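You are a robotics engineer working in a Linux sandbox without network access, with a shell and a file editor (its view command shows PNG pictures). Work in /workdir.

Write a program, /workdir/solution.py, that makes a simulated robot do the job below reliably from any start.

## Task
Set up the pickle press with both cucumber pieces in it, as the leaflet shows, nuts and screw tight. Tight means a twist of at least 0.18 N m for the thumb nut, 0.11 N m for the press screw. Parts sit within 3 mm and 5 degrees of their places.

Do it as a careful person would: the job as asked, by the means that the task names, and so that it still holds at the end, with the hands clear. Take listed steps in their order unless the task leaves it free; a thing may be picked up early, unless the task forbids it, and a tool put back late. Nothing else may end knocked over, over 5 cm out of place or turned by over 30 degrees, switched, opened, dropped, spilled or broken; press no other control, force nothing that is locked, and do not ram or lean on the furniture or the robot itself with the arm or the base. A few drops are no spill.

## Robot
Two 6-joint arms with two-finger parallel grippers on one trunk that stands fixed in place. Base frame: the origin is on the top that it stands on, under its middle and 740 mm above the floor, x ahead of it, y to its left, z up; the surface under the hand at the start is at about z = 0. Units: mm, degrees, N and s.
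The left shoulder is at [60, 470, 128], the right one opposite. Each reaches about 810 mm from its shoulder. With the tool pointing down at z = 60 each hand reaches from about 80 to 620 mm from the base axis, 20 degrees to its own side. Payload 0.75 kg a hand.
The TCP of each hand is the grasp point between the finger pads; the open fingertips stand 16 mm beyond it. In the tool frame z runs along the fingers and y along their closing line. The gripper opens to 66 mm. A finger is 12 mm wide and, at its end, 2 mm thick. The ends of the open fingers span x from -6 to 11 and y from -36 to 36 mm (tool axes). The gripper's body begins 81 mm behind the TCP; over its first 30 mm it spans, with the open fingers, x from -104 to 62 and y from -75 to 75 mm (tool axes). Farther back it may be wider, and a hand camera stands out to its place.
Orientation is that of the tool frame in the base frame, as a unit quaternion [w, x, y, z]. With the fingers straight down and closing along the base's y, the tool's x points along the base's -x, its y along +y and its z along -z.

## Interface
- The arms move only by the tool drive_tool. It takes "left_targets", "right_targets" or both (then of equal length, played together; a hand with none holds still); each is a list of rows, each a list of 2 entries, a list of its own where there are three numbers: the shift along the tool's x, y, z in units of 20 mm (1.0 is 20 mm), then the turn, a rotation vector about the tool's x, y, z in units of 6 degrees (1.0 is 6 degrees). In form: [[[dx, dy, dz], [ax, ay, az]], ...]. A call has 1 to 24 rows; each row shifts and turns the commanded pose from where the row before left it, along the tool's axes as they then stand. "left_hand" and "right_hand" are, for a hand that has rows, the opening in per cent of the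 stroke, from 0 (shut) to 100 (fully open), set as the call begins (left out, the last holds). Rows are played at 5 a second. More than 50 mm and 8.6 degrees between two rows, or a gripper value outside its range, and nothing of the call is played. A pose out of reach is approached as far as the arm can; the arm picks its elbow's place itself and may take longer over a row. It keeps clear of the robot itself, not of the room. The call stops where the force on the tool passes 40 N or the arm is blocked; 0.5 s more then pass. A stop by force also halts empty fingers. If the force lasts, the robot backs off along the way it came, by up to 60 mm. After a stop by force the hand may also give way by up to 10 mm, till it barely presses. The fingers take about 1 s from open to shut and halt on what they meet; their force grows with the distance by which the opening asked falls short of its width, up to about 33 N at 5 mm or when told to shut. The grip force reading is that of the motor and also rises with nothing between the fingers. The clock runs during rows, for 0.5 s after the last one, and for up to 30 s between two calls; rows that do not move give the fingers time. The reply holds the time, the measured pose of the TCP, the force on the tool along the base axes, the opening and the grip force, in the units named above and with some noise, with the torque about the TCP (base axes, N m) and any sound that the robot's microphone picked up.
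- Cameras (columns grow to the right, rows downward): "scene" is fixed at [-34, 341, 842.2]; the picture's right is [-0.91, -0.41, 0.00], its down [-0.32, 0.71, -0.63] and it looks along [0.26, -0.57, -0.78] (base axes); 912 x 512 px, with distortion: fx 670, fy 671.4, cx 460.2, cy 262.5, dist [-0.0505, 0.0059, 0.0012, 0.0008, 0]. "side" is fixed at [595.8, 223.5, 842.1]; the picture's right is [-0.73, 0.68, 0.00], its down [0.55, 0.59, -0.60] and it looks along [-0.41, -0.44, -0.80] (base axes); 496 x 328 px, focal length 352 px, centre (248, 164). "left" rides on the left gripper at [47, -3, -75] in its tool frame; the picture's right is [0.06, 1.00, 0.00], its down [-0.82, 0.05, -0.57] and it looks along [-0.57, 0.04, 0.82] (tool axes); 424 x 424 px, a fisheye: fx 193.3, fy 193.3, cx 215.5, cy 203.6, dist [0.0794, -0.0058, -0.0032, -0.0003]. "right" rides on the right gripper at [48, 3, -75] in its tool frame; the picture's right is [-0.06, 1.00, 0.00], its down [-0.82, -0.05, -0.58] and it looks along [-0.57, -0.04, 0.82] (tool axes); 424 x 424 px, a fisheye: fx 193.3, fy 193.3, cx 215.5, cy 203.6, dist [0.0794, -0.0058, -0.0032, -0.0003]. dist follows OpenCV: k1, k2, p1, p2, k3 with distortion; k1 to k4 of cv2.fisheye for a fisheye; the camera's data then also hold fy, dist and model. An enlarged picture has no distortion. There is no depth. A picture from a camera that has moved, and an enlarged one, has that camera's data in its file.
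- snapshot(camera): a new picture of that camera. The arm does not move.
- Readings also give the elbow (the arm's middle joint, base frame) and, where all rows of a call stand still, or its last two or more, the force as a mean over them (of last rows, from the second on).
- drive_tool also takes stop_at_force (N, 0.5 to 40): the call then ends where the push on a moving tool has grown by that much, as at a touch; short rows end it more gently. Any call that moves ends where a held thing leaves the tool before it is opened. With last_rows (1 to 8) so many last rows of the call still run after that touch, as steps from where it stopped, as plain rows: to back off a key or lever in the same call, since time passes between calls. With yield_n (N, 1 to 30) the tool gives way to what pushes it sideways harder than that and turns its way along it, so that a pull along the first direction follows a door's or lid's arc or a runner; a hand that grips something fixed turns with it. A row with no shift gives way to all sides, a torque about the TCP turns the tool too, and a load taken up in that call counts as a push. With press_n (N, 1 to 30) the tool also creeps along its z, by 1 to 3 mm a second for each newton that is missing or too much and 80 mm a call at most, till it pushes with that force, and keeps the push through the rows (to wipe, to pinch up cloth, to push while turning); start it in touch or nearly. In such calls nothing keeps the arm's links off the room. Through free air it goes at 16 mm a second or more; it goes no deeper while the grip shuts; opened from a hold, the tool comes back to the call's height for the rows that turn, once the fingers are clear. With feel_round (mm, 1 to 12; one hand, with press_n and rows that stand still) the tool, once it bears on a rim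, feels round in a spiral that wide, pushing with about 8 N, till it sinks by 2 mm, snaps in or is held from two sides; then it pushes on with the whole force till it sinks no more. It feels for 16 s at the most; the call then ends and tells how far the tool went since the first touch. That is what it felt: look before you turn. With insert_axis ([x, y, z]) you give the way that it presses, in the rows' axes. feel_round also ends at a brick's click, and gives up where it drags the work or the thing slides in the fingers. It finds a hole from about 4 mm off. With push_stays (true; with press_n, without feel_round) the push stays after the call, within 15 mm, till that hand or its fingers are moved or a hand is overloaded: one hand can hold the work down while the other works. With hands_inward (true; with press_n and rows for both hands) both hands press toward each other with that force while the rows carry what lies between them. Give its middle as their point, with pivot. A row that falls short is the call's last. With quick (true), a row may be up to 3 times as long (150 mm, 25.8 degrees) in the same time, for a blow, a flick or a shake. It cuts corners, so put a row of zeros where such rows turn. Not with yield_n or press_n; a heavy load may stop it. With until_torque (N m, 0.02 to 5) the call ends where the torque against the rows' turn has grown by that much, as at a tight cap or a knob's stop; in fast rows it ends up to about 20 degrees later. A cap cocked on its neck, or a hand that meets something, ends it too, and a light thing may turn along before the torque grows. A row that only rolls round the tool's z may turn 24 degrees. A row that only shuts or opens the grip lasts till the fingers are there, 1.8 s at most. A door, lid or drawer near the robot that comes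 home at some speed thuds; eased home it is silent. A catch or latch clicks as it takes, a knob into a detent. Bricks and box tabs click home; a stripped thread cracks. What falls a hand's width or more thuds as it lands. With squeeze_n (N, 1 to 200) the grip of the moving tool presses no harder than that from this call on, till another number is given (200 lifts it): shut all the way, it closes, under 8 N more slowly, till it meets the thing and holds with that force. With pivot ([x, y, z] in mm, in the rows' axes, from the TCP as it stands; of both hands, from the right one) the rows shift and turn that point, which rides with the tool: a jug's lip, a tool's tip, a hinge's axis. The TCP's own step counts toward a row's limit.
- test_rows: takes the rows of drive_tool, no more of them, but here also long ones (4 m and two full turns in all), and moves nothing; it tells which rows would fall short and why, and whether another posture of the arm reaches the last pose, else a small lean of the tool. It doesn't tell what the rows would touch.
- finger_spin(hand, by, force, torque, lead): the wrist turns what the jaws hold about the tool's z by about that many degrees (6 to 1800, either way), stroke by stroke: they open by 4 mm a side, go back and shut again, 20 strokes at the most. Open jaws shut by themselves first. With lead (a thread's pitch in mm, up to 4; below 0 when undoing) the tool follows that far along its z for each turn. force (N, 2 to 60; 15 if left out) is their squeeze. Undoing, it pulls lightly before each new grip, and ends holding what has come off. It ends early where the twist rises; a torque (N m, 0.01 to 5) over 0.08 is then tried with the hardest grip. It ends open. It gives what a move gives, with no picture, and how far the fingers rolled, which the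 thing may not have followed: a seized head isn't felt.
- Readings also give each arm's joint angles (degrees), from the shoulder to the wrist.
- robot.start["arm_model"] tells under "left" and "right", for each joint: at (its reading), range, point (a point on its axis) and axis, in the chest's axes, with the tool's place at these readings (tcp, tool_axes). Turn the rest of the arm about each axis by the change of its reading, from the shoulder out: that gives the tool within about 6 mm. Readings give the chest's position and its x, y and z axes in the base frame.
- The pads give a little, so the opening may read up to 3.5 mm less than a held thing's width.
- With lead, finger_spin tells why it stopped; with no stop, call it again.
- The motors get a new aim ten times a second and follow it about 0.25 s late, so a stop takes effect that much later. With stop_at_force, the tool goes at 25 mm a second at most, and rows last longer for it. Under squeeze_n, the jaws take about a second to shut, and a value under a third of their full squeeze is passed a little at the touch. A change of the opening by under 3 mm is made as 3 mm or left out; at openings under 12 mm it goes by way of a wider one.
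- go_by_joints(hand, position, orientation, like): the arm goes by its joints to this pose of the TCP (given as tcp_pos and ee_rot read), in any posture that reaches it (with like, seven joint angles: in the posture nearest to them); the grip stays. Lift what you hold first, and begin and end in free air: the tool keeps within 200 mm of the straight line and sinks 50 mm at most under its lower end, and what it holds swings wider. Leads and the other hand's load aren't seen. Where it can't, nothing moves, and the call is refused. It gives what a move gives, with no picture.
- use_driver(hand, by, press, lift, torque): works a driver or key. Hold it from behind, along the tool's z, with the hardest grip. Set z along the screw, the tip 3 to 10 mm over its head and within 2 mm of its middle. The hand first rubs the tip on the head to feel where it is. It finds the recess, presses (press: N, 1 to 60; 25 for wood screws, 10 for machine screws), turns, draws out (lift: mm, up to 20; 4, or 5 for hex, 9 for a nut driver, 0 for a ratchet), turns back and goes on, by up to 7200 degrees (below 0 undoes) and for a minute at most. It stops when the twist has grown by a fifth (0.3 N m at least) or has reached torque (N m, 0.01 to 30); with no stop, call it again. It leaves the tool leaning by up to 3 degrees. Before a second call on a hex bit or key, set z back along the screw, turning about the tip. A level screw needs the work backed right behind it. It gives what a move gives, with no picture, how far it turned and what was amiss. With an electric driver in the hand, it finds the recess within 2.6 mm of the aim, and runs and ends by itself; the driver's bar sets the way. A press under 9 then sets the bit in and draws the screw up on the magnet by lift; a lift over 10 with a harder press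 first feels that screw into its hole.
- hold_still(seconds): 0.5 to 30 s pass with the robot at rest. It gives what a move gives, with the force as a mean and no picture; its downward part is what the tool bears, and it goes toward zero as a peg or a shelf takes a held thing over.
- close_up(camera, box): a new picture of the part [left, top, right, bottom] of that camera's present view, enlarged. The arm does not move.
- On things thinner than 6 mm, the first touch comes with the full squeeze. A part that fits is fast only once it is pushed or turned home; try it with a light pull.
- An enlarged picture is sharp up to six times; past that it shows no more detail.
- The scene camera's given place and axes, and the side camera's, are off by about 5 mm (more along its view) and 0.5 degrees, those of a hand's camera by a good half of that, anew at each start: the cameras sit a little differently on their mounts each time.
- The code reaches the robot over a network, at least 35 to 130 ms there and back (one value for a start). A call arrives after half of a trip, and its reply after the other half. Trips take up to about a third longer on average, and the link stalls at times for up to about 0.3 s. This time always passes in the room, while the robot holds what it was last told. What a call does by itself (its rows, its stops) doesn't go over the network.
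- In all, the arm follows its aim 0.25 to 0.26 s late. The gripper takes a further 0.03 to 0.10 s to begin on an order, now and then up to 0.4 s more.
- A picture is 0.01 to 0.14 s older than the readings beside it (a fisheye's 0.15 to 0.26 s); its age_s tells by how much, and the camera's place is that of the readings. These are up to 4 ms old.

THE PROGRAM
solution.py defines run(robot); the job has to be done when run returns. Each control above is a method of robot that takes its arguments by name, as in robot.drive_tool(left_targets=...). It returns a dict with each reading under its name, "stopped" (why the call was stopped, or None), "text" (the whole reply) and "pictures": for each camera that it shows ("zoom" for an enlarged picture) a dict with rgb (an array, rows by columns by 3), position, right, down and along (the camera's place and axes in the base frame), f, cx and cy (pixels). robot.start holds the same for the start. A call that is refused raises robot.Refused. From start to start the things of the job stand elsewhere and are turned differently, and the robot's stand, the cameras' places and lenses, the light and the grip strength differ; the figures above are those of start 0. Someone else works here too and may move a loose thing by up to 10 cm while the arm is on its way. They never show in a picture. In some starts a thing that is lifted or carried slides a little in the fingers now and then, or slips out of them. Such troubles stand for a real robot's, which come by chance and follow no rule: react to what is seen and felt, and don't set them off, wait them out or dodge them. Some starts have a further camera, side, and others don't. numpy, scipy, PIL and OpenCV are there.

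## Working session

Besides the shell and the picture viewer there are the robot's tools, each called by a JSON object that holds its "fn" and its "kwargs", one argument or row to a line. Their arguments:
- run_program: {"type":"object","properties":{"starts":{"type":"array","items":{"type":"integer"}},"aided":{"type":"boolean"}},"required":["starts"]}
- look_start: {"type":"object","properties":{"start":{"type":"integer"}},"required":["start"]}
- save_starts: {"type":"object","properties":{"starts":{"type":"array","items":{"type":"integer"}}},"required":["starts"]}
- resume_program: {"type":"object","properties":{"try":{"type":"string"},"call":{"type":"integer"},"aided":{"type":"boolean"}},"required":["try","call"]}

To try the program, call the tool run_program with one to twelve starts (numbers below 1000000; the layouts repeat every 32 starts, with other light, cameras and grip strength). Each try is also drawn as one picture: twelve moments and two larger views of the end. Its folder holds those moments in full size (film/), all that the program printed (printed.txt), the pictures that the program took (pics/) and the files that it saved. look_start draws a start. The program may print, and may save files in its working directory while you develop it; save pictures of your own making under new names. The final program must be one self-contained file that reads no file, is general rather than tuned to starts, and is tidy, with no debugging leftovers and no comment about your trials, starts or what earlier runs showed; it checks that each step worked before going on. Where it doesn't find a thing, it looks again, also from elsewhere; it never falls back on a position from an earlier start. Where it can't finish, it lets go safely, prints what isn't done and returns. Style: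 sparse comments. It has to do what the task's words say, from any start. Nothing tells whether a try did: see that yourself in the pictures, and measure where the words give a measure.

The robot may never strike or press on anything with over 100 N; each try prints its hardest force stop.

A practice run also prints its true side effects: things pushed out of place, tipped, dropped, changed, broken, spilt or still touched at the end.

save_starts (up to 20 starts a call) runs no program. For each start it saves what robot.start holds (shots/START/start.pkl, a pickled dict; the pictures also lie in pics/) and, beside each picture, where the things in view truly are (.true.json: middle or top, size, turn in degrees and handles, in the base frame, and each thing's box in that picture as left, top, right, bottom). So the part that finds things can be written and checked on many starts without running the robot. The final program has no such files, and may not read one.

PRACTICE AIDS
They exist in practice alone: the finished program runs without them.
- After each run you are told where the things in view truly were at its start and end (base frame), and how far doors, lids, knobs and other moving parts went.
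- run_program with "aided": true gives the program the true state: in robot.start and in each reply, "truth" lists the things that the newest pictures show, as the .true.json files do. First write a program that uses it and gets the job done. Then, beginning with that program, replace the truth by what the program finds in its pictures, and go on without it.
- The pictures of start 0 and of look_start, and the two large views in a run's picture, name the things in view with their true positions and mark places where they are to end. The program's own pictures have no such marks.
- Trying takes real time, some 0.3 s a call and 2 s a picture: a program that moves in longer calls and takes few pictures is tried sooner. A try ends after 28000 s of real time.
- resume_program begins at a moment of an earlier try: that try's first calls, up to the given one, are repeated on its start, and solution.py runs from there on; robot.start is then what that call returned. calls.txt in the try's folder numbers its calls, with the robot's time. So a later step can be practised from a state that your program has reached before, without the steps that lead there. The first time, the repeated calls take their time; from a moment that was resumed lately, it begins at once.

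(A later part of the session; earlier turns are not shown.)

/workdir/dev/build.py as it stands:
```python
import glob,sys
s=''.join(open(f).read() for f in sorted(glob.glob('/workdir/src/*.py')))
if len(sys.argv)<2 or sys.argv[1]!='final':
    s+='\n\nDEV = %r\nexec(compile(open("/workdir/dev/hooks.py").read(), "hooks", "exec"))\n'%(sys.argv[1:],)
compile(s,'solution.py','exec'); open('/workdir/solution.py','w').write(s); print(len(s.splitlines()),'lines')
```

{"fn": "run_program", "kwargs": {
  "starts": [100,101,102,103,104,105,106,107,108,109,110,130]
}}

```text
start 100: the program ran to its end; ended at 850 s after 501 calls; force stops 0; side effects: none; picture: runs/042_start100/film.png
truly, at the start (base frame, mm): enamel dish middle [419.0, 180.0, 25.0], turned -105.0 degrees; cucumber piece middle [124.0, 195.0, 15.0], turned -19.0 degrees; cucumber piece middle [140.0, 22.0, 15.0], turned 1.0 degrees; drop lid middle [406.0, -305.0, 15.0], turned 77.0 degrees; yoke bar middle [169.0, -270.0, 8.0], turned -91.0 degrees; thumb nut middle [288.0, -329.0, 8.0], turned 16.0 degrees; thumb nut middle [226.0, -117.0, 8.0], turned -148.0 degrees; press screw middle [129.0, -75.0, 21.0], turned 155.0 degrees; bamboo board middle [275.0, 145.0, 5.0], turned -90.0 degrees; screw stand middle [300.0, -248.0, 11.0], turned -90.0 degrees; press frame middle [395.0, -70.0, 62.0], turned -90.0 degrees; new cartridge middle [335.0, 350.0, 38.0], turned 90.0 degrees; leaflet middle [614.0, -70.0, 133.0], turned -90.0 degrees; lock knob middle [355.0, 520.0, 159.0], turned -90.0 degrees; sealing collar middle [355.0, 520.0, 116.0], turned -90.0 degrees; filter housing middle [355.0, 520.0, 87.0], turned 90.0 degrees
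truly, at the end (base frame, mm): enamel dish middle [396.0, -52.0, 47.0], turned -89.0 degrees; cucumber piece middle [420.0, -42.0, 41.0], turned -89.0 degrees; cucumber piece middle [371.0, -51.0, 41.0], turned 91.0 degrees; drop lid middle [396.0, -52.0, 71.0], turned 91.0 degrees; yoke bar middle [396.0, -53.0, 100.0], turned -89.0 degrees; thumb nut middle [397.0, -143.0, 116.0], turned -10.0 degrees; thumb nut middle [395.0, 37.0, 116.0], turned -173.0 degrees; press screw middle [396.0, -53.0, 117.0], turned -43.0 degrees; lock knob middle [355.0, 520.0, 159.0], turned -90.0 degrees; filter housing middle [355.0, 520.0, 87.0], turned 90.0 degrees; new cartridge middle [335.0, 350.0, 38.0], turned 90.0 degrees; stained cartridge middle [355.0, 520.0, 70.0], turned 90.0 degrees; screw stand middle [300.0, -248.0, 11.0], turned -90.0 degrees; bamboo board middle [275.0, 145.0, 5.0], turned -90.0 degrees; leaflet middle [613.0, 550.0, 133.0], turned -90.0 degrees; steel tray middle [335.0, 710.0, 14.0], turned -90.0 degrees
The pickle press is set up.

start 101: the program ran to its end; ended at 729 s after 430 calls; force stops 0; side effects: none; picture: runs/042_start101/film.png
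truly, at the start (base frame, mm): enamel dish middle [409.0, 156.0, 25.0], turned 107.0 degrees; cucumber piece middle [94.0, 45.0, 15.0], turned 126.0 degrees; cucumber piece middle [284.0, 95.0, 21.0], turned -75.0 degrees; drop lid middle [411.0, -412.0, 15.0], turned -34.0 degrees; yoke bar middle [243.0, -107.0, 8.0], turned -102.0 degrees; thumb nut middle [168.0, -105.0, 8.0], turned 65.0 degrees; thumb nut middle [80.0, -204.0, 8.0], turned -10.0 degrees; press screw middle [193.0, -330.0, 21.0], turned 123.0 degrees; bamboo board middle [254.0, 87.0, 5.0], turned -75.0 degrees; press frame middle [395.0, -120.0, 62.0], turned -90.0 degrees; screw stand middle [300.0, -298.0, 11.0], turned -90.0 degrees; new cartridge middle [335.0, 300.0, 38.0], turned 90.0 degrees; leaflet middle [609.0, -51.0, 133.0], turned -92.0 degrees; lock knob middle [355.0, 470.0, 159.0], turned -90.0 degrees; sealing collar middle [355.0, 470.0, 116.0], turned -90.0 degrees; filter housing middle [355.0, 470.0, 87.0], turned 90.0 degrees
truly, at the end (base frame, mm): enamel dish middle [380.0, -122.0, 47.0], turned 91.0 degrees; cucumber piece middle [405.0, -118.0, 41.0], turned 91.0 degrees; cucumber piece middle [357.0, -121.0, 41.0], turned 91.0 degrees; drop lid middle [381.0, -121.0, 71.0], turned 91.0 degrees; yoke bar middle [380.0, -122.0, 100.0], turned -89.0 degrees; thumb nut middle [382.0, -213.0, 116.0], turned 5.0 degrees; thumb nut middle [377.0, -33.0, 116.0], turned -62.0 degrees; press screw middle [380.0, -122.0, 117.0], turned -147.0 degrees; lock knob middle [355.0, 470.0, 159.0], turned -90.0 degrees; filter housing middle [355.0, 470.0, 87.0], turned 90.0 degrees; stained cartridge middle [355.0, 470.0, 70.0], turned 90.0 degrees; new cartridge middle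 [335.0, 300.0, 38.0], turned 90.0 degrees; screw stand middle [300.0, -298.0, 11.0], turned -90.0 degrees; leaflet middle [614.0, 500.0, 133.0], turned -90.0 degrees; press frame middle [380.0, -123.0, 62.0], turned -89.0 degrees; steel tray middle [335.0, 660.0, 14.0], turned -90.0 degrees
The pickle press is set up.

start 102: the program ran to its end; ended at 307 s after 160 calls; force stops 0; side effects: none; picture: runs/042_start102/film.png
truly, at the start (base frame, mm): enamel dish middle [426.0, 114.0, 25.0], turned -89.0 degrees; cucumber piece middle [201.0, 192.0, 19.0], turned 96.0 degrees; cucumber piece middle [119.0, 44.0, 15.0], turned -121.0 degrees; drop lid middle [244.0, -466.0, 15.0], turned -161.0 degrees; yoke bar middle [224.0, -151.0, 8.0], turned -90.0 degrees; thumb nut middle [161.0, -117.0, 8.0], turned 104.0 degrees; thumb nut middle [149.0, -205.0, 8.0], turned 44.0 degrees; press screw middle [82.0, -301.0, 21.0], turned 115.0 degrees; bamboo board middle [256.0, 103.0, 5.0], turned -96.0 degrees; press frame middle [345.0, -120.0, 62.0], turned -90.0 degrees; screw stand middle [250.0, -298.0, 11.0], turned -90.0 degrees; leaflet middle [547.0, -192.0, 133.0], turned -95.0 degrees; new cartridge middle [285.0, 300.0, 38.0], turned 90.0 degrees; lock knob middle [305.0, 470.0, 159.0], turned -90.0 degrees
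truly, at the end (base frame, mm): enamel dish middle [344.0, -117.0, 47.0], turned -90.0 degrees; cucumber piece middle [351.0, -110.0, 41.0], turned 88.0 degrees; cucumber piece middle [119.0, 44.0, 15.0], turned -121.0 degrees; drop lid middle [244.0, -466.0, 15.0], turned -161.0 degrees; yoke bar middle [224.0, -151.0, 8.0], turned -90.0 degrees; thumb nut middle [161.0, -117.0, 8.0], turned 104.0 degrees; thumb nut middle [149.0, -205.0, 8.0], turned 44.0 degrees; press screw middle [82.0, -301.0, 21.0], turned 115.0 degrees; lock knob middle [305.0, 470.0, 159.0], turned -90.0 degrees; filter housing middle [305.0, 470.0, 87.0], turned 90.0 degrees; stained cartridge middle [305.0, 470.0, 70.0], turned 90.0 degrees; new cartridge middle [285.0, 300.0, 38.0], turned 90.0 degrees; screw stand middle [250.0, -298.0, 11.0], turned -90.0 degrees; leaflet middle [564.0, 500.0, 133.0], turned -90.0 degrees; leaflet middle [547.0, -192.0, 133.0], turned -95.0 degrees; press frame middle [345.0, -118.0, 62.0], turned -90.0 degrees
Stopped: the cucumber was not found. Not done: lay in the cucumbers, lay on the lid, fit the yoke, tighten the nuts, tighten the press screw.

start 103: the program ran to its end; ended at 770 s after 438 calls; force stops 0; side effects: none; picture: runs/042_start103/film.png
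truly, at the start (base frame, mm): enamel dish middle [374.0, 112.0, 25.0], turned 168.0 degrees; cucumber piece middle [84.0, 113.0, 15.0], turned -48.0 degrees; cucumber piece middle [393.0, 231.0, 15.0], turned 29.0 degrees; drop lid middle [365.0, -265.0, 15.0], turned 78.0 degrees; yoke bar middle [231.0, -49.0, 8.0], turned -90.0 degrees; thumb nut middle [240.0, -388.0, 8.0], turned 120.0 degrees; thumb nut middle [358.0, -385.0, 8.0], turned 117.0 degrees; press screw middle [135.0, -154.0, 21.0], turned 85.0 degrees; screw stand middle [250.0, -248.0, 11.0], turned -90.0 degrees; press frame middle [345.0, -70.0, 62.0], turned -90.0 degrees; bamboo board middle [225.0, 145.0, 5.0], turned -90.0 degrees; leaflet middle [560.0, -54.0, 133.0], turned -90.0 degrees; new cartridge middle [285.0, 350.0, 38.0], turned 90.0 degrees
truly, at the end (base frame, mm): enamel dish middle [349.0, -60.0, 47.0], turned -92.0 degrees; cucumber piece middle [373.0, -59.0, 41.0], turned -92.0 degrees; cucumber piece middle [326.0, -57.0, 41.0], turned -91.0 degrees; drop lid middle [350.0, -60.0, 71.0], turned 88.0 degrees; yoke bar middle [349.0, -60.0, 100.0], turned -92.0 degrees; thumb nut middle [346.0, -151.0, 116.0], turned 108.0 degrees; thumb nut middle [351.0, 29.0, 116.0], turned 129.0 degrees; press screw middle [349.0, -60.0, 117.0], turned -78.0 degrees; lock knob middle [305.0, 520.0, 159.0], turned -90.0 degrees; filter housing middle [305.0, 520.0, 87.0], turned 90.0 degrees; new cartridge middle [285.0, 350.0, 38.0], turned 90.0 degrees; stained cartridge middle [305.0, 520.0, 70.0], turned 90.0 degrees; screw stand middle [250.0, -248.0, 11.0], turned -90.0 degrees; leaflet middle [564.0, 550.0, 133.0], turned -90.0 degrees; bamboo board middle [225.0, 145.0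, 5.0], turned -90.0 degrees; steel tray middle [285.0, 710.0, 14.0], turned -90.0 degrees
The pickle press is set up.

start 104: the program ran to its end; ended at 703 s after 401 calls; force stops 0; side effects: none; picture: runs/042_start104/film.png
truly, at the start (base frame, mm): enamel dish middle [368.0, 158.0, 25.0], turned -91.0 degrees; cucumber piece middle [146.0, -24.0, 15.0], turned -86.0 degrees; cucumber piece middle [120.0, 158.0, 21.0], turned 94.0 degrees; drop lid middle [428.0, -347.0, 15.0], turned -34.0 degrees; yoke bar middle [97.0, -253.0, 8.0], turned 75.0 degrees; thumb nut middle [329.0, -390.0, 8.0], turned -5.0 degrees; thumb nut middle [204.0, -138.0, 8.0], turned 122.0 degrees; press screw middle [228.0, -25.0, 21.0], turned -110.0 degrees; screw stand middle [250.0, -248.0, 11.0], turned -90.0 degrees; press frame middle [345.0, -70.0, 62.0], turned -90.0 degrees; leaflet middle [555.0, -54.0, 133.0], turned -90.0 degrees; bamboo board middle [124.0, 114.0, 5.0], turned -82.0 degrees; new cartridge middle [285.0, 350.0, 38.0], turned 90.0 degrees; lock knob middle [305.0, 520.0, 159.0], turned -90.0 degrees
truly, at the end (base frame, mm): enamel dish middle [345.0, -64.0, 47.0], turned -89.0 degrees; cucumber piece middle [369.0, -60.0, 41.0], turned -89.0 degrees; cucumber piece middle [323.0, -61.0, 41.0], turned 91.0 degrees; drop lid middle [345.0, -64.0, 71.0], turned 91.0 degrees; yoke bar middle [345.0, -64.0, 100.0], turned 91.0 degrees; thumb nut middle [346.0, -155.0, 116.0], turned -11.0 degrees; thumb nut middle [342.0, 25.0, 116.0], turned 123.0 degrees; press screw middle [345.0, -64.0, 117.0], turned 76.0 degrees; lock knob middle [305.0, 520.0, 159.0], turned -90.0 degrees; filter housing middle [305.0,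 520.0, 87.0], turned 90.0 degrees; stained cartridge middle [305.0, 520.0, 70.0], turned 90.0 degrees; new cartridge middle [285.0, 350.0, 38.0], turned 90.0 degrees; screw stand middle [250.0, -248.0, 11.0], turned -90.0 degrees; leaflet middle [564.0, 550.0, 133.0], turned -90.0 degrees; press frame middle [344.0, -65.0, 62.0], turned -89.0 degrees; bamboo board middle [124.0, 114.0, 5.0], turned -82.0 degrees
The pickle press is set up.

start 105: the program ran to its end; ended at 883 s after 515 calls; force stops 0; side effects: none; picture: runs/042_start105/film.png
truly, at the start (base frame, mm): enamel dish middle [368.0, 42.0, 25.0], turned 5.0 degrees; cucumber piece middle [184.0, -177.0, 15.0], turned -28.0 degrees; cucumber piece middle [175.0, 9.0, 21.0], turned -82.0 degrees; drop lid middle [396.0, -464.0, 15.0], turned -34.0 degrees; yoke bar middle [177.0, 172.0, 8.0], turned -1.0 degrees; thumb nut middle [231.0, -278.0, 8.0], turned 147.0 degrees; thumb nut middle [122.0, -315.0, 8.0], turned -8.0 degrees; press screw middle [239.0, -438.0, 21.0], turned 15.0 degrees; press frame middle [345.0, -170.0, 62.0], turned -90.0 degrees; new cartridge middle [285.0, 250.0, 38.0], turned 90.0 degrees; screw stand middle [250.0, -348.0, 11.0], turned -90.0 degrees; leaflet middle [563.0, -172.0, 133.0], turned -89.0 degrees; bamboo board middle [144.0, 4.0, 5.0], turned -82.0 degrees; lock knob middle [305.0, 420.0, 159.0], turned -90.0 degrees; sealing collar middle [305.0, 420.0, 116.0], turned -90.0 degrees; filter housing middle [305.0, 420.0, 87.0], turned 90.0 degrees
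truly, at the end (base frame, mm): enamel dish middle [329.0, -168.0, 47.0], turned 90.0 degrees; cucumber piece middle [306.0, -166.0, 41.0], turned -90.0 degrees; drop lid middle [330.0, -166.0, 71.0], turned 92.0 degrees; yoke bar middle [329.0, -168.0, 100.0], turned -90.0 degrees; thumb nut middle [328.0, -78.0, 116.0], turned 98.0 degrees; thumb nut middle [328.0, -258.0, 116.0], turned -55.0 degrees; press screw middle [329.0, -168.0, 117.0], turned -152.0 degrees; lock knob middle [305.0, 420.0, 159.0], turned -90.0 degrees; filter housing middle [305.0, 420.0, 87.0], turned 90.0 degrees; stained cartridge middle [305.0, 420.0, 70.0], turned 90.0 degrees; screw stand middle [250.0, -348.0, 11.0], turned -90.0 degrees; new cartridge middle [285.0, 250.0, 38.0], turned 90.0 degrees; leaflet middle [564.0, 450.0, 133.0], turned -90.0 degrees; press frame middle [328.0, -168.0, 62.0], turned -90.0 degrees; steel tray middle [285.0, 610.0, 14.0], turned -90.0 degrees; leaflet middle [563.0, -172.0, 133.0], turned -89.0 degrees
The pickle press is set up.

start 106: the program ran to its end; ended at 751 s after 427 calls; force stops 0; side effects: none; picture: runs/042_start106/film.png
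truly, at the start (base frame, mm): enamel dish middle [415.0, 208.0, 25.0], turned -62.0 degrees; cucumber piece middle [19.0, 128.0, 15.0], turned -78.0 degrees; cucumber piece middle [269.0, 143.0, 21.0], turned -80.0 degrees; drop lid middle [369.0, -283.0, 15.0], turned 102.0 degrees; yoke bar middle [134.0, -39.0, 8.0], turned 98.0 degrees; thumb nut middle [223.0, -184.0, 8.0], turned -98.0 degrees; thumb nut middle [277.0, -338.0, 8.0], turned 71.0 degrees; press screw middle [128.0, -345.0, 21.0], turned -29.0 degrees; bamboo board middle [264.0, 197.0, 5.0], turned -87.0 degrees; press frame middle [345.0, -70.0, 62.0], turned -90.0 degrees; screw stand middle [250.0, -248.0, 11.0], turned -90.0 degrees; new cartridge middle [285.0, 350.0, 38.0], turned 90.0 degrees; leaflet middle [546.0, -127.0, 133.0], turned -88.0 degrees; lock knob middle [305.0, 520.0, 159.0], turned -90.0 degrees; filter housing middle [305.0, 520.0, 87.0], turned 90.0 degrees; stained cartridge middle [305.0, 520.0, 70.0], turned 90.0 degrees
truly, at the end (base frame, mm): enamel dish middle [346.0, -70.0, 47.0], turned -90.0 degrees; cucumber piece middle [324.0, -71.0, 41.0], turned 91.0 degrees; cucumber piece middle [370.0, -66.0, 41.0], turned -90.0 degrees; drop lid middle [346.0, -70.0, 71.0], turned 90.0 degrees; yoke bar middle [347.0, -69.0, 100.0], turned 90.0 degrees; thumb nut middle [346.0, 20.0, 116.0], turned -119.0 degrees; thumb nut middle [346.0, -160.0, 116.0], turned 11.0 degrees; press screw middle [347.0, -69.0, 117.0], turned -74.0 degrees; filter housing middle [305.0, 520.0, 87.0], turned 90.0 degrees; stained cartridge middle [305.0, 520.0, 70.0], turned 90.0 degrees; new cartridge middle [285.0, 350.0, 38.0], turned 90.0 degrees; screw stand middle [250.0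, -248.0, 11.0], turned -90.0 degrees; bamboo board middle [264.0, 197.0, 5.0], turned -87.0 degrees; leaflet middle [564.0, 550.0, 133.0], turned -90.0 degrees; leaflet middle [546.0, -127.0, 133.0], turned -88.0 degrees; press frame middle [346.0, -70.0, 62.0], turned -90.0 degrees
The pickle press is set up.

start 107: the program ran to its end; ended at 876 s after 490 calls; force stops 0; side effects: none; picture: runs/042_start107/film.png
truly, at the start (base frame, mm): enamel dish middle [425.0, 82.0, 25.0], turned 32.0 degrees; cucumber piece middle [182.0, 195.0, 15.0], turned -25.0 degrees; cucumber piece middle [170.0, -117.0, 15.0], turned -89.0 degrees; drop lid middle [412.0, -368.0, 15.0], turned 155.0 degrees; yoke bar middle [137.0, -241.0, 8.0], turned -163.0 degrees; thumb nut middle [203.0, -351.0, 8.0], turned -143.0 degrees; thumb nut middle [480.0, -473.0, 8.0], turned -111.0 degrees; press screw middle [272.0, -124.0, 21.0], turned 42.0 degrees; lock knob middle [355.0, 420.0, 159.0], turned -90.0 degrees; filter housing middle [355.0, 420.0, 87.0], turned 90.0 degrees; stained cartridge middle [355.0, 420.0, 70.0], turned 90.0 degrees; leaflet middle [614.0, 450.0, 133.0], turned -90.0 degrees; steel tray middle [335.0, 610.0, 14.0], turned -90.0 degrees; new cartridge middle [335.0, 250.0, 38.0], turned 90.0 degrees; screw stand middle [300.0, -348.0, 11.0], turned -90.0 degrees; press frame middle [395.0, -170.0, 62.0], turned -90.0 degrees
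truly, at the end (base frame, mm): enamel dish middle [389.0, -171.0, 47.0], turned 91.0 degrees; cucumber piece middle [413.0, -172.0, 41.0], turned -89.0 degrees; cucumber piece middle [364.0, -171.0, 41.0], turned -89.0 degrees; drop lid middle [389.0, -171.0, 71.0], turned -89.0 degrees; yoke bar middle [387.0, -170.0, 100.0], turned -88.0 degrees; thumb nut middle [385.0, -80.0, 116.0], turned -173.0 degrees; thumb nut middle [390.0, -260.0, 116.0], turned 61.0 degrees; press screw middle [387.0, -170.0, 117.0], turned -174.0 degrees; lock knob middle [355.0, 420.0, 159.0], turned -90.0 degrees; filter housing middle [355.0, 420.0, 87.0], turned 90.0 degrees; stained cartridge middle [355.0, 420.0, 70.0], turned 90.0 degrees; screw stand middle [300.0, -348.0, 11.0], turned -90.0 degrees; new cartridge middle [335.0, 250.0, 38.0], turned 90.0 degrees; press frame middle [388.0, -170.0, 62.0], turned -89.0 degrees; steel tray middle [335.0, 610.0, 14.0], turned -90.0 degrees; leaflet middle [614.0, 450.0, 133.0], turned -90.0 degrees
The pickle press is set up.

start 108: the program ran to its end; ended at 323 s after 168 calls; force stops 0; side effects: none; picture: runs/042_start108/film.png
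truly, at the start (base frame, mm): enamel dish middle [480.0, 190.0, 25.0], turned 110.0 degrees; cucumber piece middle [333.0, 109.0, 21.0], turned -83.0 degrees; cucumber piece middle [149.0, 36.0, 15.0], turned 49.0 degrees; drop lid middle [423.0, -467.0, 15.0], turned 155.0 degrees; yoke bar middle [270.0, -140.0, 8.0], turned -101.0 degrees; thumb nut middle [190.0, -467.0, 8.0], turned 66.0 degrees; thumb nut middle [187.0, -326.0, 8.0], turned -158.0 degrees; press screw middle [158.0, -88.0, 21.0], turned 14.0 degrees; bamboo board middle [331.0, 64.0, 5.0], turned -95.0 degrees; press frame middle [395.0, -120.0, 62.0], turned -90.0 degrees; screw stand middle [300.0, -298.0, 11.0], turned -90.0 degrees; new cartridge middle [335.0, 300.0, 38.0], turned 90.0 degrees; leaflet middle [594.0, -141.0, 133.0], turned -92.0 degrees; lock knob middle [355.0, 470.0, 159.0], turned -90.0 degrees
truly, at the end (base frame, mm): enamel dish middle [396.0, -120.0, 47.0], turned 90.0 degrees; cucumber piece middle [333.0, 109.0, 21.0], turned -83.0 degrees; cucumber piece middle [420.0, -120.0, 41.0], turned 90.0 degrees; drop lid middle [423.0, -467.0, 15.0], turned 155.0 degrees; yoke bar middle [270.0, -140.0, 8.0], turned -101.0 degrees; thumb nut middle [190.0, -467.0, 8.0], turned 66.0 degrees; thumb nut middle [187.0, -326.0, 8.0], turned -158.0 degrees; press screw middle [158.0, -88.0, 21.0], turned 14.0 degrees; lock knob middle [355.0, 470.0, 159.0], turned -90.0 degrees; filter housing middle [355.0, 470.0, 87.0], turned 90.0 degrees; stained cartridge middle [355.0, 470.0, 70.0], turned 90.0 degrees; new cartridge middle [335.0, 300.0, 38.0], turned 90.0 degrees; screw stand middle [300.0, -298.0, 11.0], turned -90.0 degrees; leaflet middle [614.0, 500.0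, 133.0], turned -90.0 degrees; steel tray middle [335.0, 660.0, 14.0], turned -90.0 degrees; press frame middle [395.0, -120.0, 62.0], turned -90.0 degrees
Stopped: the cucumber was not found. Not done: lay in the cucumbers, lay on the lid, fit the yoke, tighten the nuts, tighten the press screw.

start 109: the program ran to its end; ended at 820 s after 482 calls; force stops 0; side effects: none; picture: runs/042_start109/film.png
truly, at the start (base frame, mm): enamel dish middle [367.0, 150.0, 25.0], turned -87.0 degrees; cucumber piece middle [110.0, 96.0, 15.0], turned 110.0 degrees; cucumber piece middle [248.0, 257.0, 15.0], turned 126.0 degrees; drop lid middle [374.0, -315.0, 15.0], turned 179.0 degrees; yoke bar middle [153.0, -124.0, 8.0], turned 141.0 degrees; thumb nut middle [219.0, -305.0, 8.0], turned 84.0 degrees; thumb nut middle [337.0, -224.0, 8.0], turned -135.0 degrees; press screw middle [251.0, -441.0, 21.0], turned 138.0 degrees; press frame middle [345.0, -70.0, 62.0], turned -90.0 degrees; screw stand middle [250.0, -248.0, 11.0], turned -90.0 degrees; bamboo board middle [225.0, 145.0, 5.0], turned -90.0 degrees; new cartridge middle [285.0, 350.0, 38.0], turned 90.0 degrees; leaflet middle [554.0, -37.0, 133.0], turned -93.0 degrees; lock knob middle [305.0, 520.0, 159.0], turned -90.0 degrees; filter housing middle [305.0, 520.0, 87.0], turned 90.0 degrees; stained cartridge middle [305.0, 520.0, 70.0], turned 90.0 degrees
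truly, at the end (base frame, mm): enamel dish middle [340.0, -70.0, 47.0], turned -92.0 degrees; cucumber piece middle [321.0, -66.0, 41.0], turned 89.0 degrees; cucumber piece middle [363.0, -67.0, 41.0], turned 88.0 degrees; drop lid middle [340.0, -69.0, 71.0], turned -92.0 degrees; yoke bar middle [339.0, -70.0, 100.0], turned 88.0 degrees; thumb nut middle [336.0, -160.0, 116.0], turned 83.0 degrees; thumb nut middle [342.0, 20.0, 116.0], turned 134.0 degrees; press screw middle [339.0, -70.0, 117.0], turned -52.0 degrees; filter housing middle [305.0, 520.0, 87.0], turned 90.0 degrees; new cartridge middle [285.0, 350.0, 38.0], turned 90.0 degrees; screw stand middle [250.0, -248.0, 11.0], turned -90.0 degrees; leaflet middle [564.0, 550.0, 133.0], turned -90.0 degrees; bamboo board middle [225.0, 145.0, 5.0], turned -90.0 degrees; press frame middle [339.0, -70.0, 62.0], turned -92.0 degrees; steel tray middle [285.0, 710.0, 14.0], turned -90.0 degrees
The pickle press is set up.

start 110: the program ran to its end; ended at 763 s after 447 calls; force stops 0; side effects: none; picture: runs/042_start110/film.png
truly, at the start (base frame, mm): enamel dish middle [389.0, 214.0, 25.0], turned 67.0 degrees; cucumber piece middle [122.0, -57.0, 15.0], turned -87.0 degrees; cucumber piece middle [197.0, 142.0, 21.0], turned -101.0 degrees; drop lid middle [120.0, -284.0, 15.0], turned 98.0 degrees; yoke bar middle [382.0, -320.0, 8.0], turned 89.0 degrees; thumb nut middle [327.0, -243.0, 8.0], turned 162.0 degrees; thumb nut middle [221.0, 44.0, 8.0], turned -33.0 degrees; press screw middle [276.0, -354.0, 21.0], turned 114.0 degrees; press frame middle [345.0, -70.0, 62.0], turned -90.0 degrees; bamboo board middle [167.0, 148.0, 5.0], turned -101.0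 degrees; new cartridge middle [285.0, 350.0, 38.0], turned 90.0 degrees; screw stand middle [250.0, -248.0, 11.0], turned -90.0 degrees; leaflet middle [564.0, -70.0, 133.0], turned -90.0 degrees; lock knob middle [305.0, 520.0, 159.0], turned -90.0 degrees; sealing collar middle [305.0, 520.0, 116.0], turned -90.0 degrees; filter housing middle [305.0, 520.0, 87.0], turned 90.0 degrees
truly, at the end (base frame, mm): enamel dish middle [346.0, -63.0, 47.0], turned 88.0 degrees; cucumber piece middle [370.0, -64.0, 41.0], turned -92.0 degrees; cucumber piece middle [324.0, -66.0, 41.0], turned -92.0 degrees; drop lid middle [345.0, -64.0, 71.0], turned 89.0 degrees; yoke bar middle [344.0, -64.0, 100.0], turned 88.0 degrees; thumb nut middle [342.0, -154.0, 116.0], turned 150.0 degrees; thumb nut middle [348.0, 26.0, 116.0], turned -48.0 degrees; press screw middle [344.0, -64.0, 117.0], turned -77.0 degrees; lock knob middle [305.0, 520.0, 159.0], turned -90.0 degrees; filter housing middle [305.0, 520.0, 87.0], turned 90.0 degrees; new cartridge middle [285.0, 350.0, 38.0], turned 90.0 degrees; stained cartridge middle [305.0, 520.0, 70.0], turned 90.0 degrees; screw stand middle [250.0, -248.0, 11.0], turned -90.0 degrees; leaflet middle [563.0, 550.0, 133.0], turned -90.0 degrees; bamboo board middle [167.0, 148.0, 5.0], turned -101.0 degrees; press frame middle [345.0, -64.0, 62.0], turned -92.0 degrees
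The pickle press is set up.

start 130: the program ran to its end; ended at 792 s after 473 calls; force stops 0; side effects: none; picture: runs/042_start130/film.png
truly, at the start (base frame, mm): enamel dish middle [359.0, 136.0, 25.0], turned -88.0 degrees; cucumber piece middle [26.0, 130.0, 15.0], turned 152.0 degrees; cucumber piece middle [293.0, 252.0, 15.0], turned -162.0 degrees; drop lid middle [425.0, -290.0, 15.0], turned -7.0 degrees; yoke bar middle [222.0, -81.0, 8.0], turned -78.0 degrees; thumb nut middle [103.0, -110.0, 8.0], turned -40.0 degrees; thumb nut middle [234.0, -362.0, 8.0], turned -5.0 degrees; press screw middle [148.0, -254.0, 21.0], turned 162.0 degrees; press frame middle [345.0, -70.0, 62.0], turned -90.0 degrees; bamboo board middle [225.0, 145.0, 5.0], turned -90.0 degrees; leaflet middle [549.0, 14.0, 133.0], turned -86.0 degrees; screw stand middle [250.0, -248.0, 11.0], turned -90.0 degrees; new cartridge middle [285.0, 350.0, 38.0], turned 90.0 degrees; lock knob middle [305.0, 520.0, 159.0], turned -90.0 degrees; filter housing middle [305.0, 520.0, 87.0], turned 90.0 degrees
truly, at the end (base frame, mm): enamel dish middle [347.0, -62.0, 47.0], turned -90.0 degrees; cucumber piece middle [323.0, -55.0, 41.0], turned 90.0 degrees; cucumber piece middle [371.0, -62.0, 41.0], turned -90.0 degrees; drop lid middle [348.0, -61.0, 71.0], turned -90.0 degrees; yoke bar middle [347.0, -60.0, 100.0], turned -90.0 degrees; thumb nut middle [347.0, 29.0, 116.0], turned -3.0 degrees; thumb nut middle [346.0, -151.0, 116.0], turned -61.0 degrees; press screw middle [347.0, -60.0, 117.0], turned -84.0 degrees; lock knob middle [305.0, 520.0, 159.0], turned -90.0 degrees; filter housing middle [305.0, 520.0, 87.0], turned 90.0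 degrees; new cartridge middle [285.0, 350.0, 38.0], turned 90.0 degrees; stained cartridge middle [305.0, 520.0, 70.0], turned 90.0 degrees; screw stand middle [250.0, -248.0, 11.0], turned -90.0 degrees; leaflet middle [563.0, 550.0, 133.0], turned -90.0 degrees; bamboo board middle [225.0, 145.0, 5.0], turned -90.0 degrees; steel tray middle [285.0, 710.0, 14.0], turned -90.0 degrees
The pickle press is set up.
```

```bash
cd /workdir && ls runs/042_start102 runs/042_start102/pics | head -80; sed -n '60,160p' runs/042_start102/calls.txt | cut -c1-150 | awk 'NR%1==0' | head -70
```

```text
runs/042_start102:
calls.txt
film
film.png
pics
printed.txt
solution.py

runs/042_start102/pics:
000_left.json
000_left.png
000_right.json
000_right.png
000_scene.json
000_scene.png
000_side.json
000_side.png
007_right.json
007_right.png
010_right.json
010_right.png
012_right.json
012_right.png
015_right.json
015_right.png
017_right.json
017_right.png
020_right.json
020_right.png
022_right.json
022_right.png
025_right.json
025_right.png
027_right.json
027_right.png
030_right.json
030_right.png
034_left.json
034_left.png
036_left.json
036_left.png
039_left.json
039_left.png
041_left.json
041_left.png
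043_left.json
043_left.png
046_left.json
046_left.png
048_left.json
048_left.png
052_left.json
052_left.png
055_left.json
055_left.png
057_left.json
057_left.png
062_left.json
062_left.png
063_zoom.json
063_zoom.png
074_left.json
074_left.png
075_zoom.json
075_zoom.png
085_left.json
085_left.png
086_zoom.json
086_zoom.png
089_left.json
089_left.png
090_zoom.json
090_zoom.png
098_left.json
098_left.png
099_zoom.json
099_zoom.png
116_left.json
116_left.png
117_zoom.json
60 132.4 s close_up
61 133.9 s drive_tool
62 135.1 s drive_tool
63 136.2 s drive_tool
64 137.4 s drive_tool
65 139.2 s drive_tool
66 140.3 s drive_tool
67 141.9 s drive_tool
68 143.5 s drive_tool
69 143.5 s snapshot
70 143.6 s close_up
71 155.7 s drive_tool
72 155.7 s snapshot
73 155.8 s close_up
74 157.1 s drive_tool
75 158.7 s drive_tool
76 159.9 s drive_tool
77 161.2 s drive_tool
78 162.4 s drive_tool
79 168.4 s drive_tool
80 168.5 s snapshot
81 168.5 s close_up
82 170.8 s drive_tool
83 172.3 s drive_tool
84 173.7 s drive_tool
85 175.1 s drive_tool
86 176.7 s drive_tool
87 178.2 s drive_tool
88 179.6 s drive_tool
89 182.4 s drive_tool
90 183.9 s drive_tool
91 185.5 s drive_tool
92 187.3 s drive_tool
93 193.0 s drive_tool
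94 195.2 s drive_tool
95 196.8 s drive_tool
96 196.8 s snapshot
97 196.9 s close_up
98 201.1 s drive_tool
99 201.1 s snapshot
100 205.2 s drive_tool
101 205.3 s snapshot
102 211.0 s drive_tool
103 212.1 s drive_tool
104 212.2 s snapshot
105 216.8 s drive_tool
106 216.9 s snapshot
107 220.1 s drive_tool
108 220.2 s snapshot
109 223.0 s drive_tool
110 223.0 s snapshot
111 225.2 s drive_tool
112 225.3 s snapshot
113 227.9 s drive_tool
114 228.0 s snapshot
115 231.7 s drive_tool
116 234.7 s drive_tool
117 234.8 s snapshot
118 238.0 s drive_tool
119 238.1 s snapshot
120 241.1 s drive_tool
121 241.1 s snapshot
122 243.3 s drive_tool
123 243.4 s snapshot
124 246.0 s drive_tool
125 246.1 s snapshot
126 249.6 s drive_tool
127 251.8 s drive_tool
128 251.8 s snapshot
129 254.7 s drive_tool
```

View /workdir/runs/042_start102/film.png

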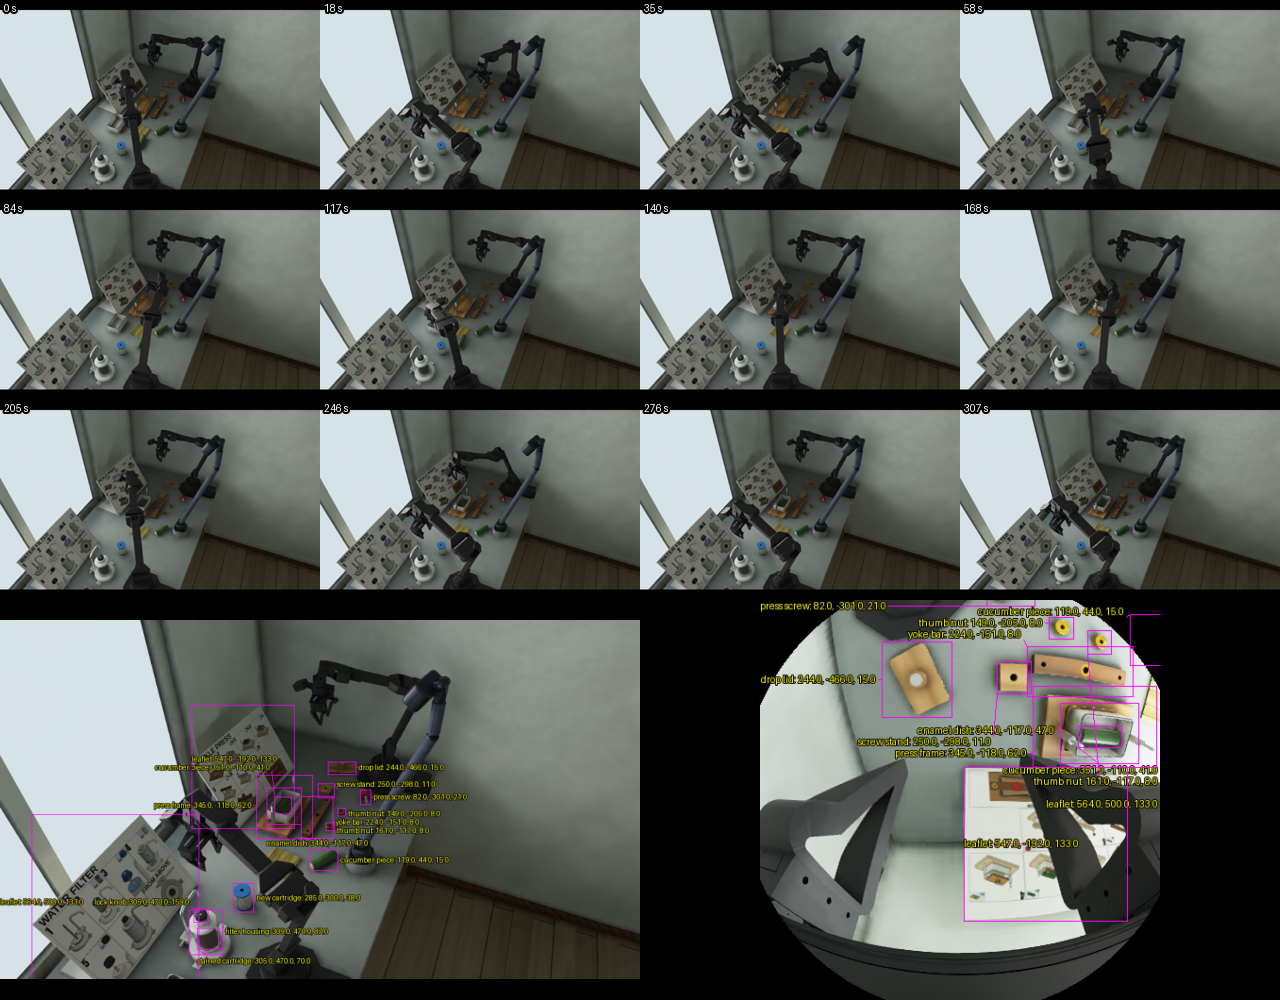

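```bash
cd /workdir && ls runs/042_start102/pics/*.png | sed -n '25,45p' | xargs -n1 basename | tr '\n' ' '; echo; ls runs/042_start108/pics/*.png | sed -n '25,48p' | xargs -n1 basename | tr '\n' ' '; cat dev/mont.py
```

```text
062_left.png 063_zoom.png 074_left.png 075_zoom.png 085_left.png 086_zoom.png 089_left.png 090_zoom.png 098_left.png 099_zoom.png 116_left.png 117_zoom.png 119_left.png 122_left.png 125_left.png 128_left.png 130_left.png 132_left.png 134_left.png 136_left.png 140_right.png 
063_left.png 068_left.png 069_zoom.png 081_left.png 082_zoom.png 097_left.png 098_zoom.png 102_right.png 103_zoom.png 114_right.png 115_zoom.png 127_right.png 128_zoom.png 130_right.png 133_right.png 136_right.png 139_right.png 141_right.png 143_right.png 145_right.png 147_right.png 151_left.png 153_left.png 155_left.png import sys,cv2,numpy as np
def mont(ims,out,cols=4,w=None):
    ims=[cv2.imread(i) if isinstance(i,str) else i for i in ims]
    if w: ims=[cv2.resize(i,(w,int(i.shape[0]*w/i.shape[1])),interpolation=cv2.INTER_AREA if w<i.shape[1] else cv2.INTER_CUBIC) for i in ims]
    H=max(i.shape[0] for i in ims);W=max(i.shape[1] for i in ims)
    rows=-(-len(ims)//cols); M=np.zeros((rows*H,cols*W,3),np.uint8)
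    for k,i in enumerate(ims): M[k//cols*H:k//cols*H+i.shape[0],k%cols*W:k%cols*W+i.shape[1]]=i
    cv2.imwrite(out,M)
if __name__=='__main__': mont(sys.argv[3:],'/tmp/a.png',int(sys.argv[1]),int(sys.argv[2]) or None)
```

```bash
cd /workdir && A=runs/042_start102/pics; B=runs/042_start108/pics; python3 dev/mont.py 4 400 $A/098_left.png $A/116_left.png $A/117_zoom.png $A/119_left.png $B/114_right.png $B/127_right.png $B/128_zoom.png $B/130_right.png
```

```text
(no output)
```

View /tmp/a.png

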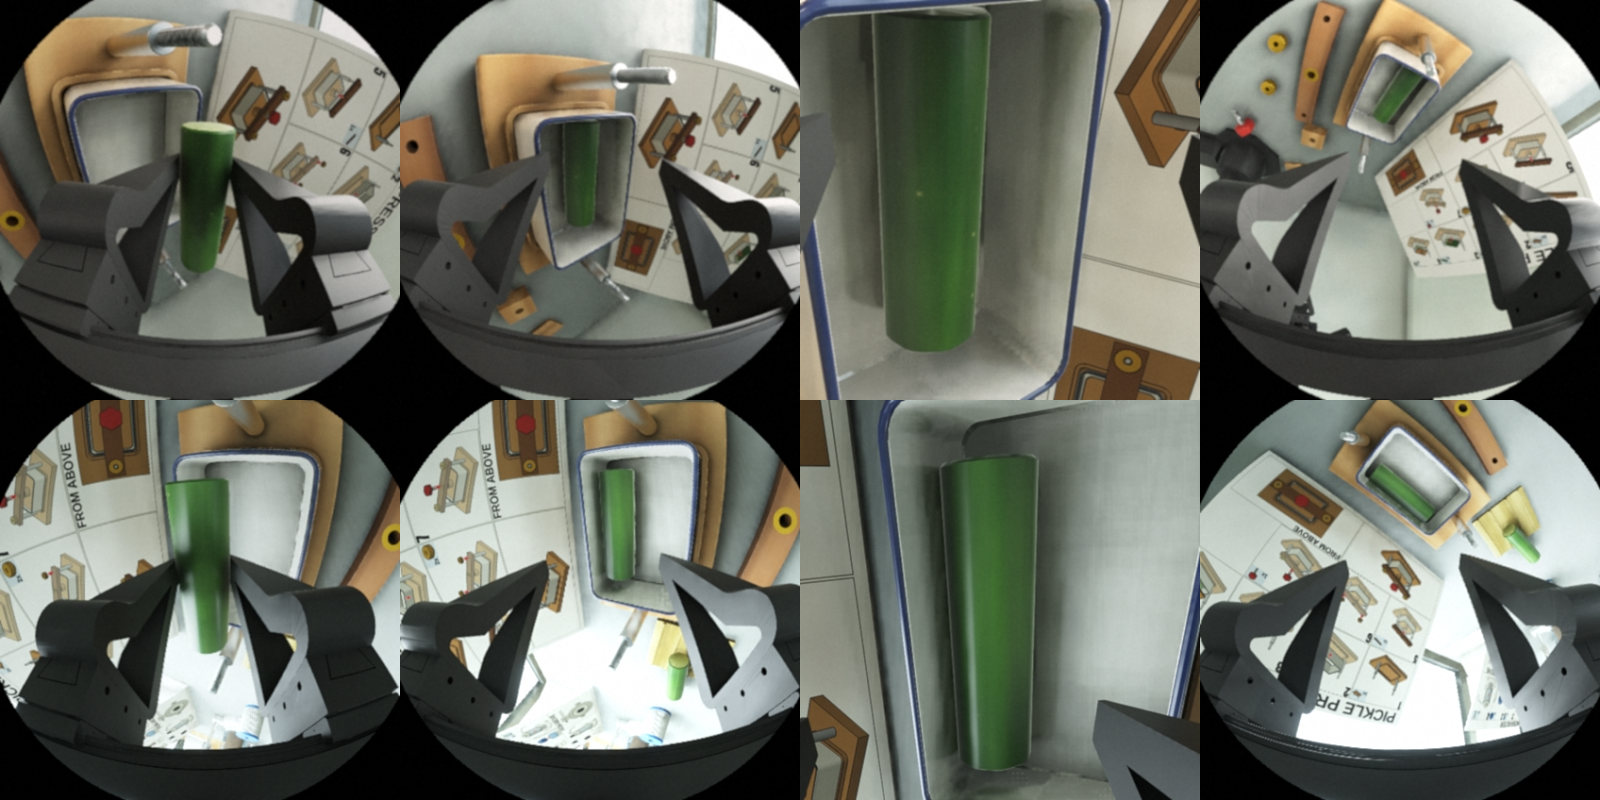

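```bash
cd /workdir && python3 dev/build.py load_cucumbers; cat dev/jumps.py
```

```text
1892 lines
# things that moved on the table between sightings, with the nearest hand's distance before and after
import sys,pickle,numpy as np
def tape(run):
    out=[]
    with open(f'/workdir/runs/{run}/tape.pkl','rb') as f:
        while True:
            try: out.append(pickle.load(f))
            except EOFError: return out
for run in sys.argv[1:]:
    known=[]; out=[]; tcp={}; t=0
    for n,(name,k,r) in enumerate([x for x in tape(run) if 'refused' not in x[2]]):
        for h in('left','right'):
            if h+'_tcp_pos' in r: tcp[h]=np.array(r[h+'_tcp_pos'])
        t=r.get('time',t); tr=r.get('truth'); tr=tr if isinstance(tr,list) else (tr or {}).get('things',[])
        for x in tr:
            c=np.array(x['centre']); same=[e for e in known if e['name']==x['name']]
            d=min(np.linalg.norm(p-c) for p in tcp.values())
            e=min(same,key=lambda e:np.linalg.norm(e['c']-c),default=None)
            two=x['name'] in('cucumber piece','thumb nut','leaflet')
            if e is None or (two and len(same)<2 and np.linalg.norm(e['c']-c)>25): known.append(dict(name=x['name'],c=c,d=d,yaw=x['yaw'])); continue
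            if np.linalg.norm(e['c']-c)>8 and abs(e['c'][2]-c[2])<8 and c[2]<(70 if 'frame' in x['name'] else 200 if 'leaf' in x['name'] else 40): out.append(f"#{n} t{t:.0f} {x['name'].split()[-1]} {e['c'][:2].astype(int)}->{c[:2].astype(int)} yaw{x['yaw']-e['yaw']:.0f} d{e['d']:.0f}/{d:.0f}")
            e.update(c=c,d=d,yaw=x['yaw'])
    if out: print(run,'; '.join(out))
```

{"fn": "run_program", "kwargs": {
  "starts": [102,108],
  "aided": true
}}

```text
start 102: the program ran to its end; ended at 239 s after 131 calls; force stops 0; side effects: none; picture: runs/043_start102/film.png
truly, at the start (base frame, mm): enamel dish middle [426.0, 114.0, 25.0], turned -89.0 degrees; cucumber piece middle [201.0, 192.0, 19.0], turned 96.0 degrees; cucumber piece middle [119.0, 44.0, 15.0], turned -121.0 degrees; drop lid middle [244.0, -466.0, 15.0], turned -161.0 degrees; yoke bar middle [224.0, -151.0, 8.0], turned -90.0 degrees; thumb nut middle [161.0, -117.0, 8.0], turned 104.0 degrees; thumb nut middle [149.0, -205.0, 8.0], turned 44.0 degrees; press screw middle [82.0, -301.0, 21.0], turned 115.0 degrees; bamboo board middle [256.0, 103.0, 5.0], turned -96.0 degrees; press frame middle [345.0, -120.0, 62.0], turned -90.0 degrees; screw stand middle [250.0, -298.0, 11.0], turned -90.0 degrees; leaflet middle [547.0, -192.0, 133.0], turned -95.0 degrees; new cartridge middle [285.0, 300.0, 38.0], turned 90.0 degrees; lock knob middle [305.0, 470.0, 159.0], turned -90.0 degrees
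truly, at the end (base frame, mm): enamel dish middle [345.0, -119.0, 47.0], turned -90.0 degrees; cucumber piece middle [324.0, -120.0, 41.0], turned 90.0 degrees; cucumber piece middle [370.0, -118.0, 41.0], turned -90.0 degrees; drop lid middle [244.0, -466.0, 15.0], turned -161.0 degrees; yoke bar middle [224.0, -151.0, 8.0], turned -90.0 degrees; thumb nut middle [161.0, -117.0, 8.0], turned 104.0 degrees; thumb nut middle [149.0, -205.0, 8.0], turned 44.0 degrees; press screw middle [82.0, -301.0, 21.0], turned 115.0 degrees; lock knob middle [305.0, 470.0, 159.0], turned -90.0 degrees; filter housing middle [305.0, 470.0, 87.0], turned 90.0 degrees; stained cartridge middle [305.0, 470.0, 70.0], turned 90.0 degrees; new cartridge middle [285.0, 300.0, 38.0], turned 90.0 degrees; screw stand middle [250.0, -298.0, 11.0], turned -90.0 degrees; leaflet middle [564.0, 500.0, 133.0], turned -90.0 degrees; leaflet middle [547.0, -192.0, 133.0], turned -95.0 degrees; press frame middle [345.0, -120.0, 62.0], turned -90.0 degrees

start 108: the program ran to its end; ended at 260 s after 146 calls; force stops 0; side effects: none; picture: runs/043_start108/film.png
truly, at the start (base frame, mm): enamel dish middle [480.0, 190.0, 25.0], turned 110.0 degrees; cucumber piece middle [333.0, 109.0, 21.0], turned -83.0 degrees; cucumber piece middle [149.0, 36.0, 15.0], turned 49.0 degrees; drop lid middle [423.0, -467.0, 15.0], turned 155.0 degrees; yoke bar middle [270.0, -140.0, 8.0], turned -101.0 degrees; thumb nut middle [190.0, -467.0, 8.0], turned 66.0 degrees; thumb nut middle [187.0, -326.0, 8.0], turned -158.0 degrees; press screw middle [158.0, -88.0, 21.0], turned 14.0 degrees; bamboo board middle [331.0, 64.0, 5.0], turned -95.0 degrees; press frame middle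 [395.0, -120.0, 62.0], turned -90.0 degrees; screw stand middle [300.0, -298.0, 11.0], turned -90.0 degrees; new cartridge middle [335.0, 300.0, 38.0], turned 90.0 degrees; leaflet middle [594.0, -141.0, 133.0], turned -92.0 degrees; lock knob middle [355.0, 470.0, 159.0], turned -90.0 degrees
truly, at the end (base frame, mm): enamel dish middle [396.0, -119.0, 47.0], turned 90.0 degrees; cucumber piece middle [373.0, -121.0, 41.0], turned -89.0 degrees; cucumber piece middle [420.0, -119.0, 41.0], turned 90.0 degrees; drop lid middle [423.0, -467.0, 15.0], turned 155.0 degrees; yoke bar middle [270.0, -140.0, 8.0], turned -101.0 degrees; thumb nut middle [190.0, -467.0, 8.0], turned 66.0 degrees; thumb nut middle [187.0, -326.0, 8.0], turned -158.0 degrees; press screw middle [158.0, -88.0, 21.0], turned 14.0 degrees; lock knob middle [355.0, 470.0, 159.0], turned -90.0 degrees; filter housing middle [355.0, 470.0, 87.0], turned 90.0 degrees; stained cartridge middle [355.0, 470.0, 70.0], turned 90.0 degrees; new cartridge middle [335.0, 300.0, 38.0], turned 90.0 degrees; screw stand middle [300.0, -298.0, 11.0], turned -90.0 degrees; leaflet middle [614.0, 500.0, 133.0], turned -90.0 degrees; steel tray middle [335.0, 660.0, 14.0], turned -90.0 degrees; press frame middle [395.0, -120.0, 62.0], turned -90.0 degrees
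```

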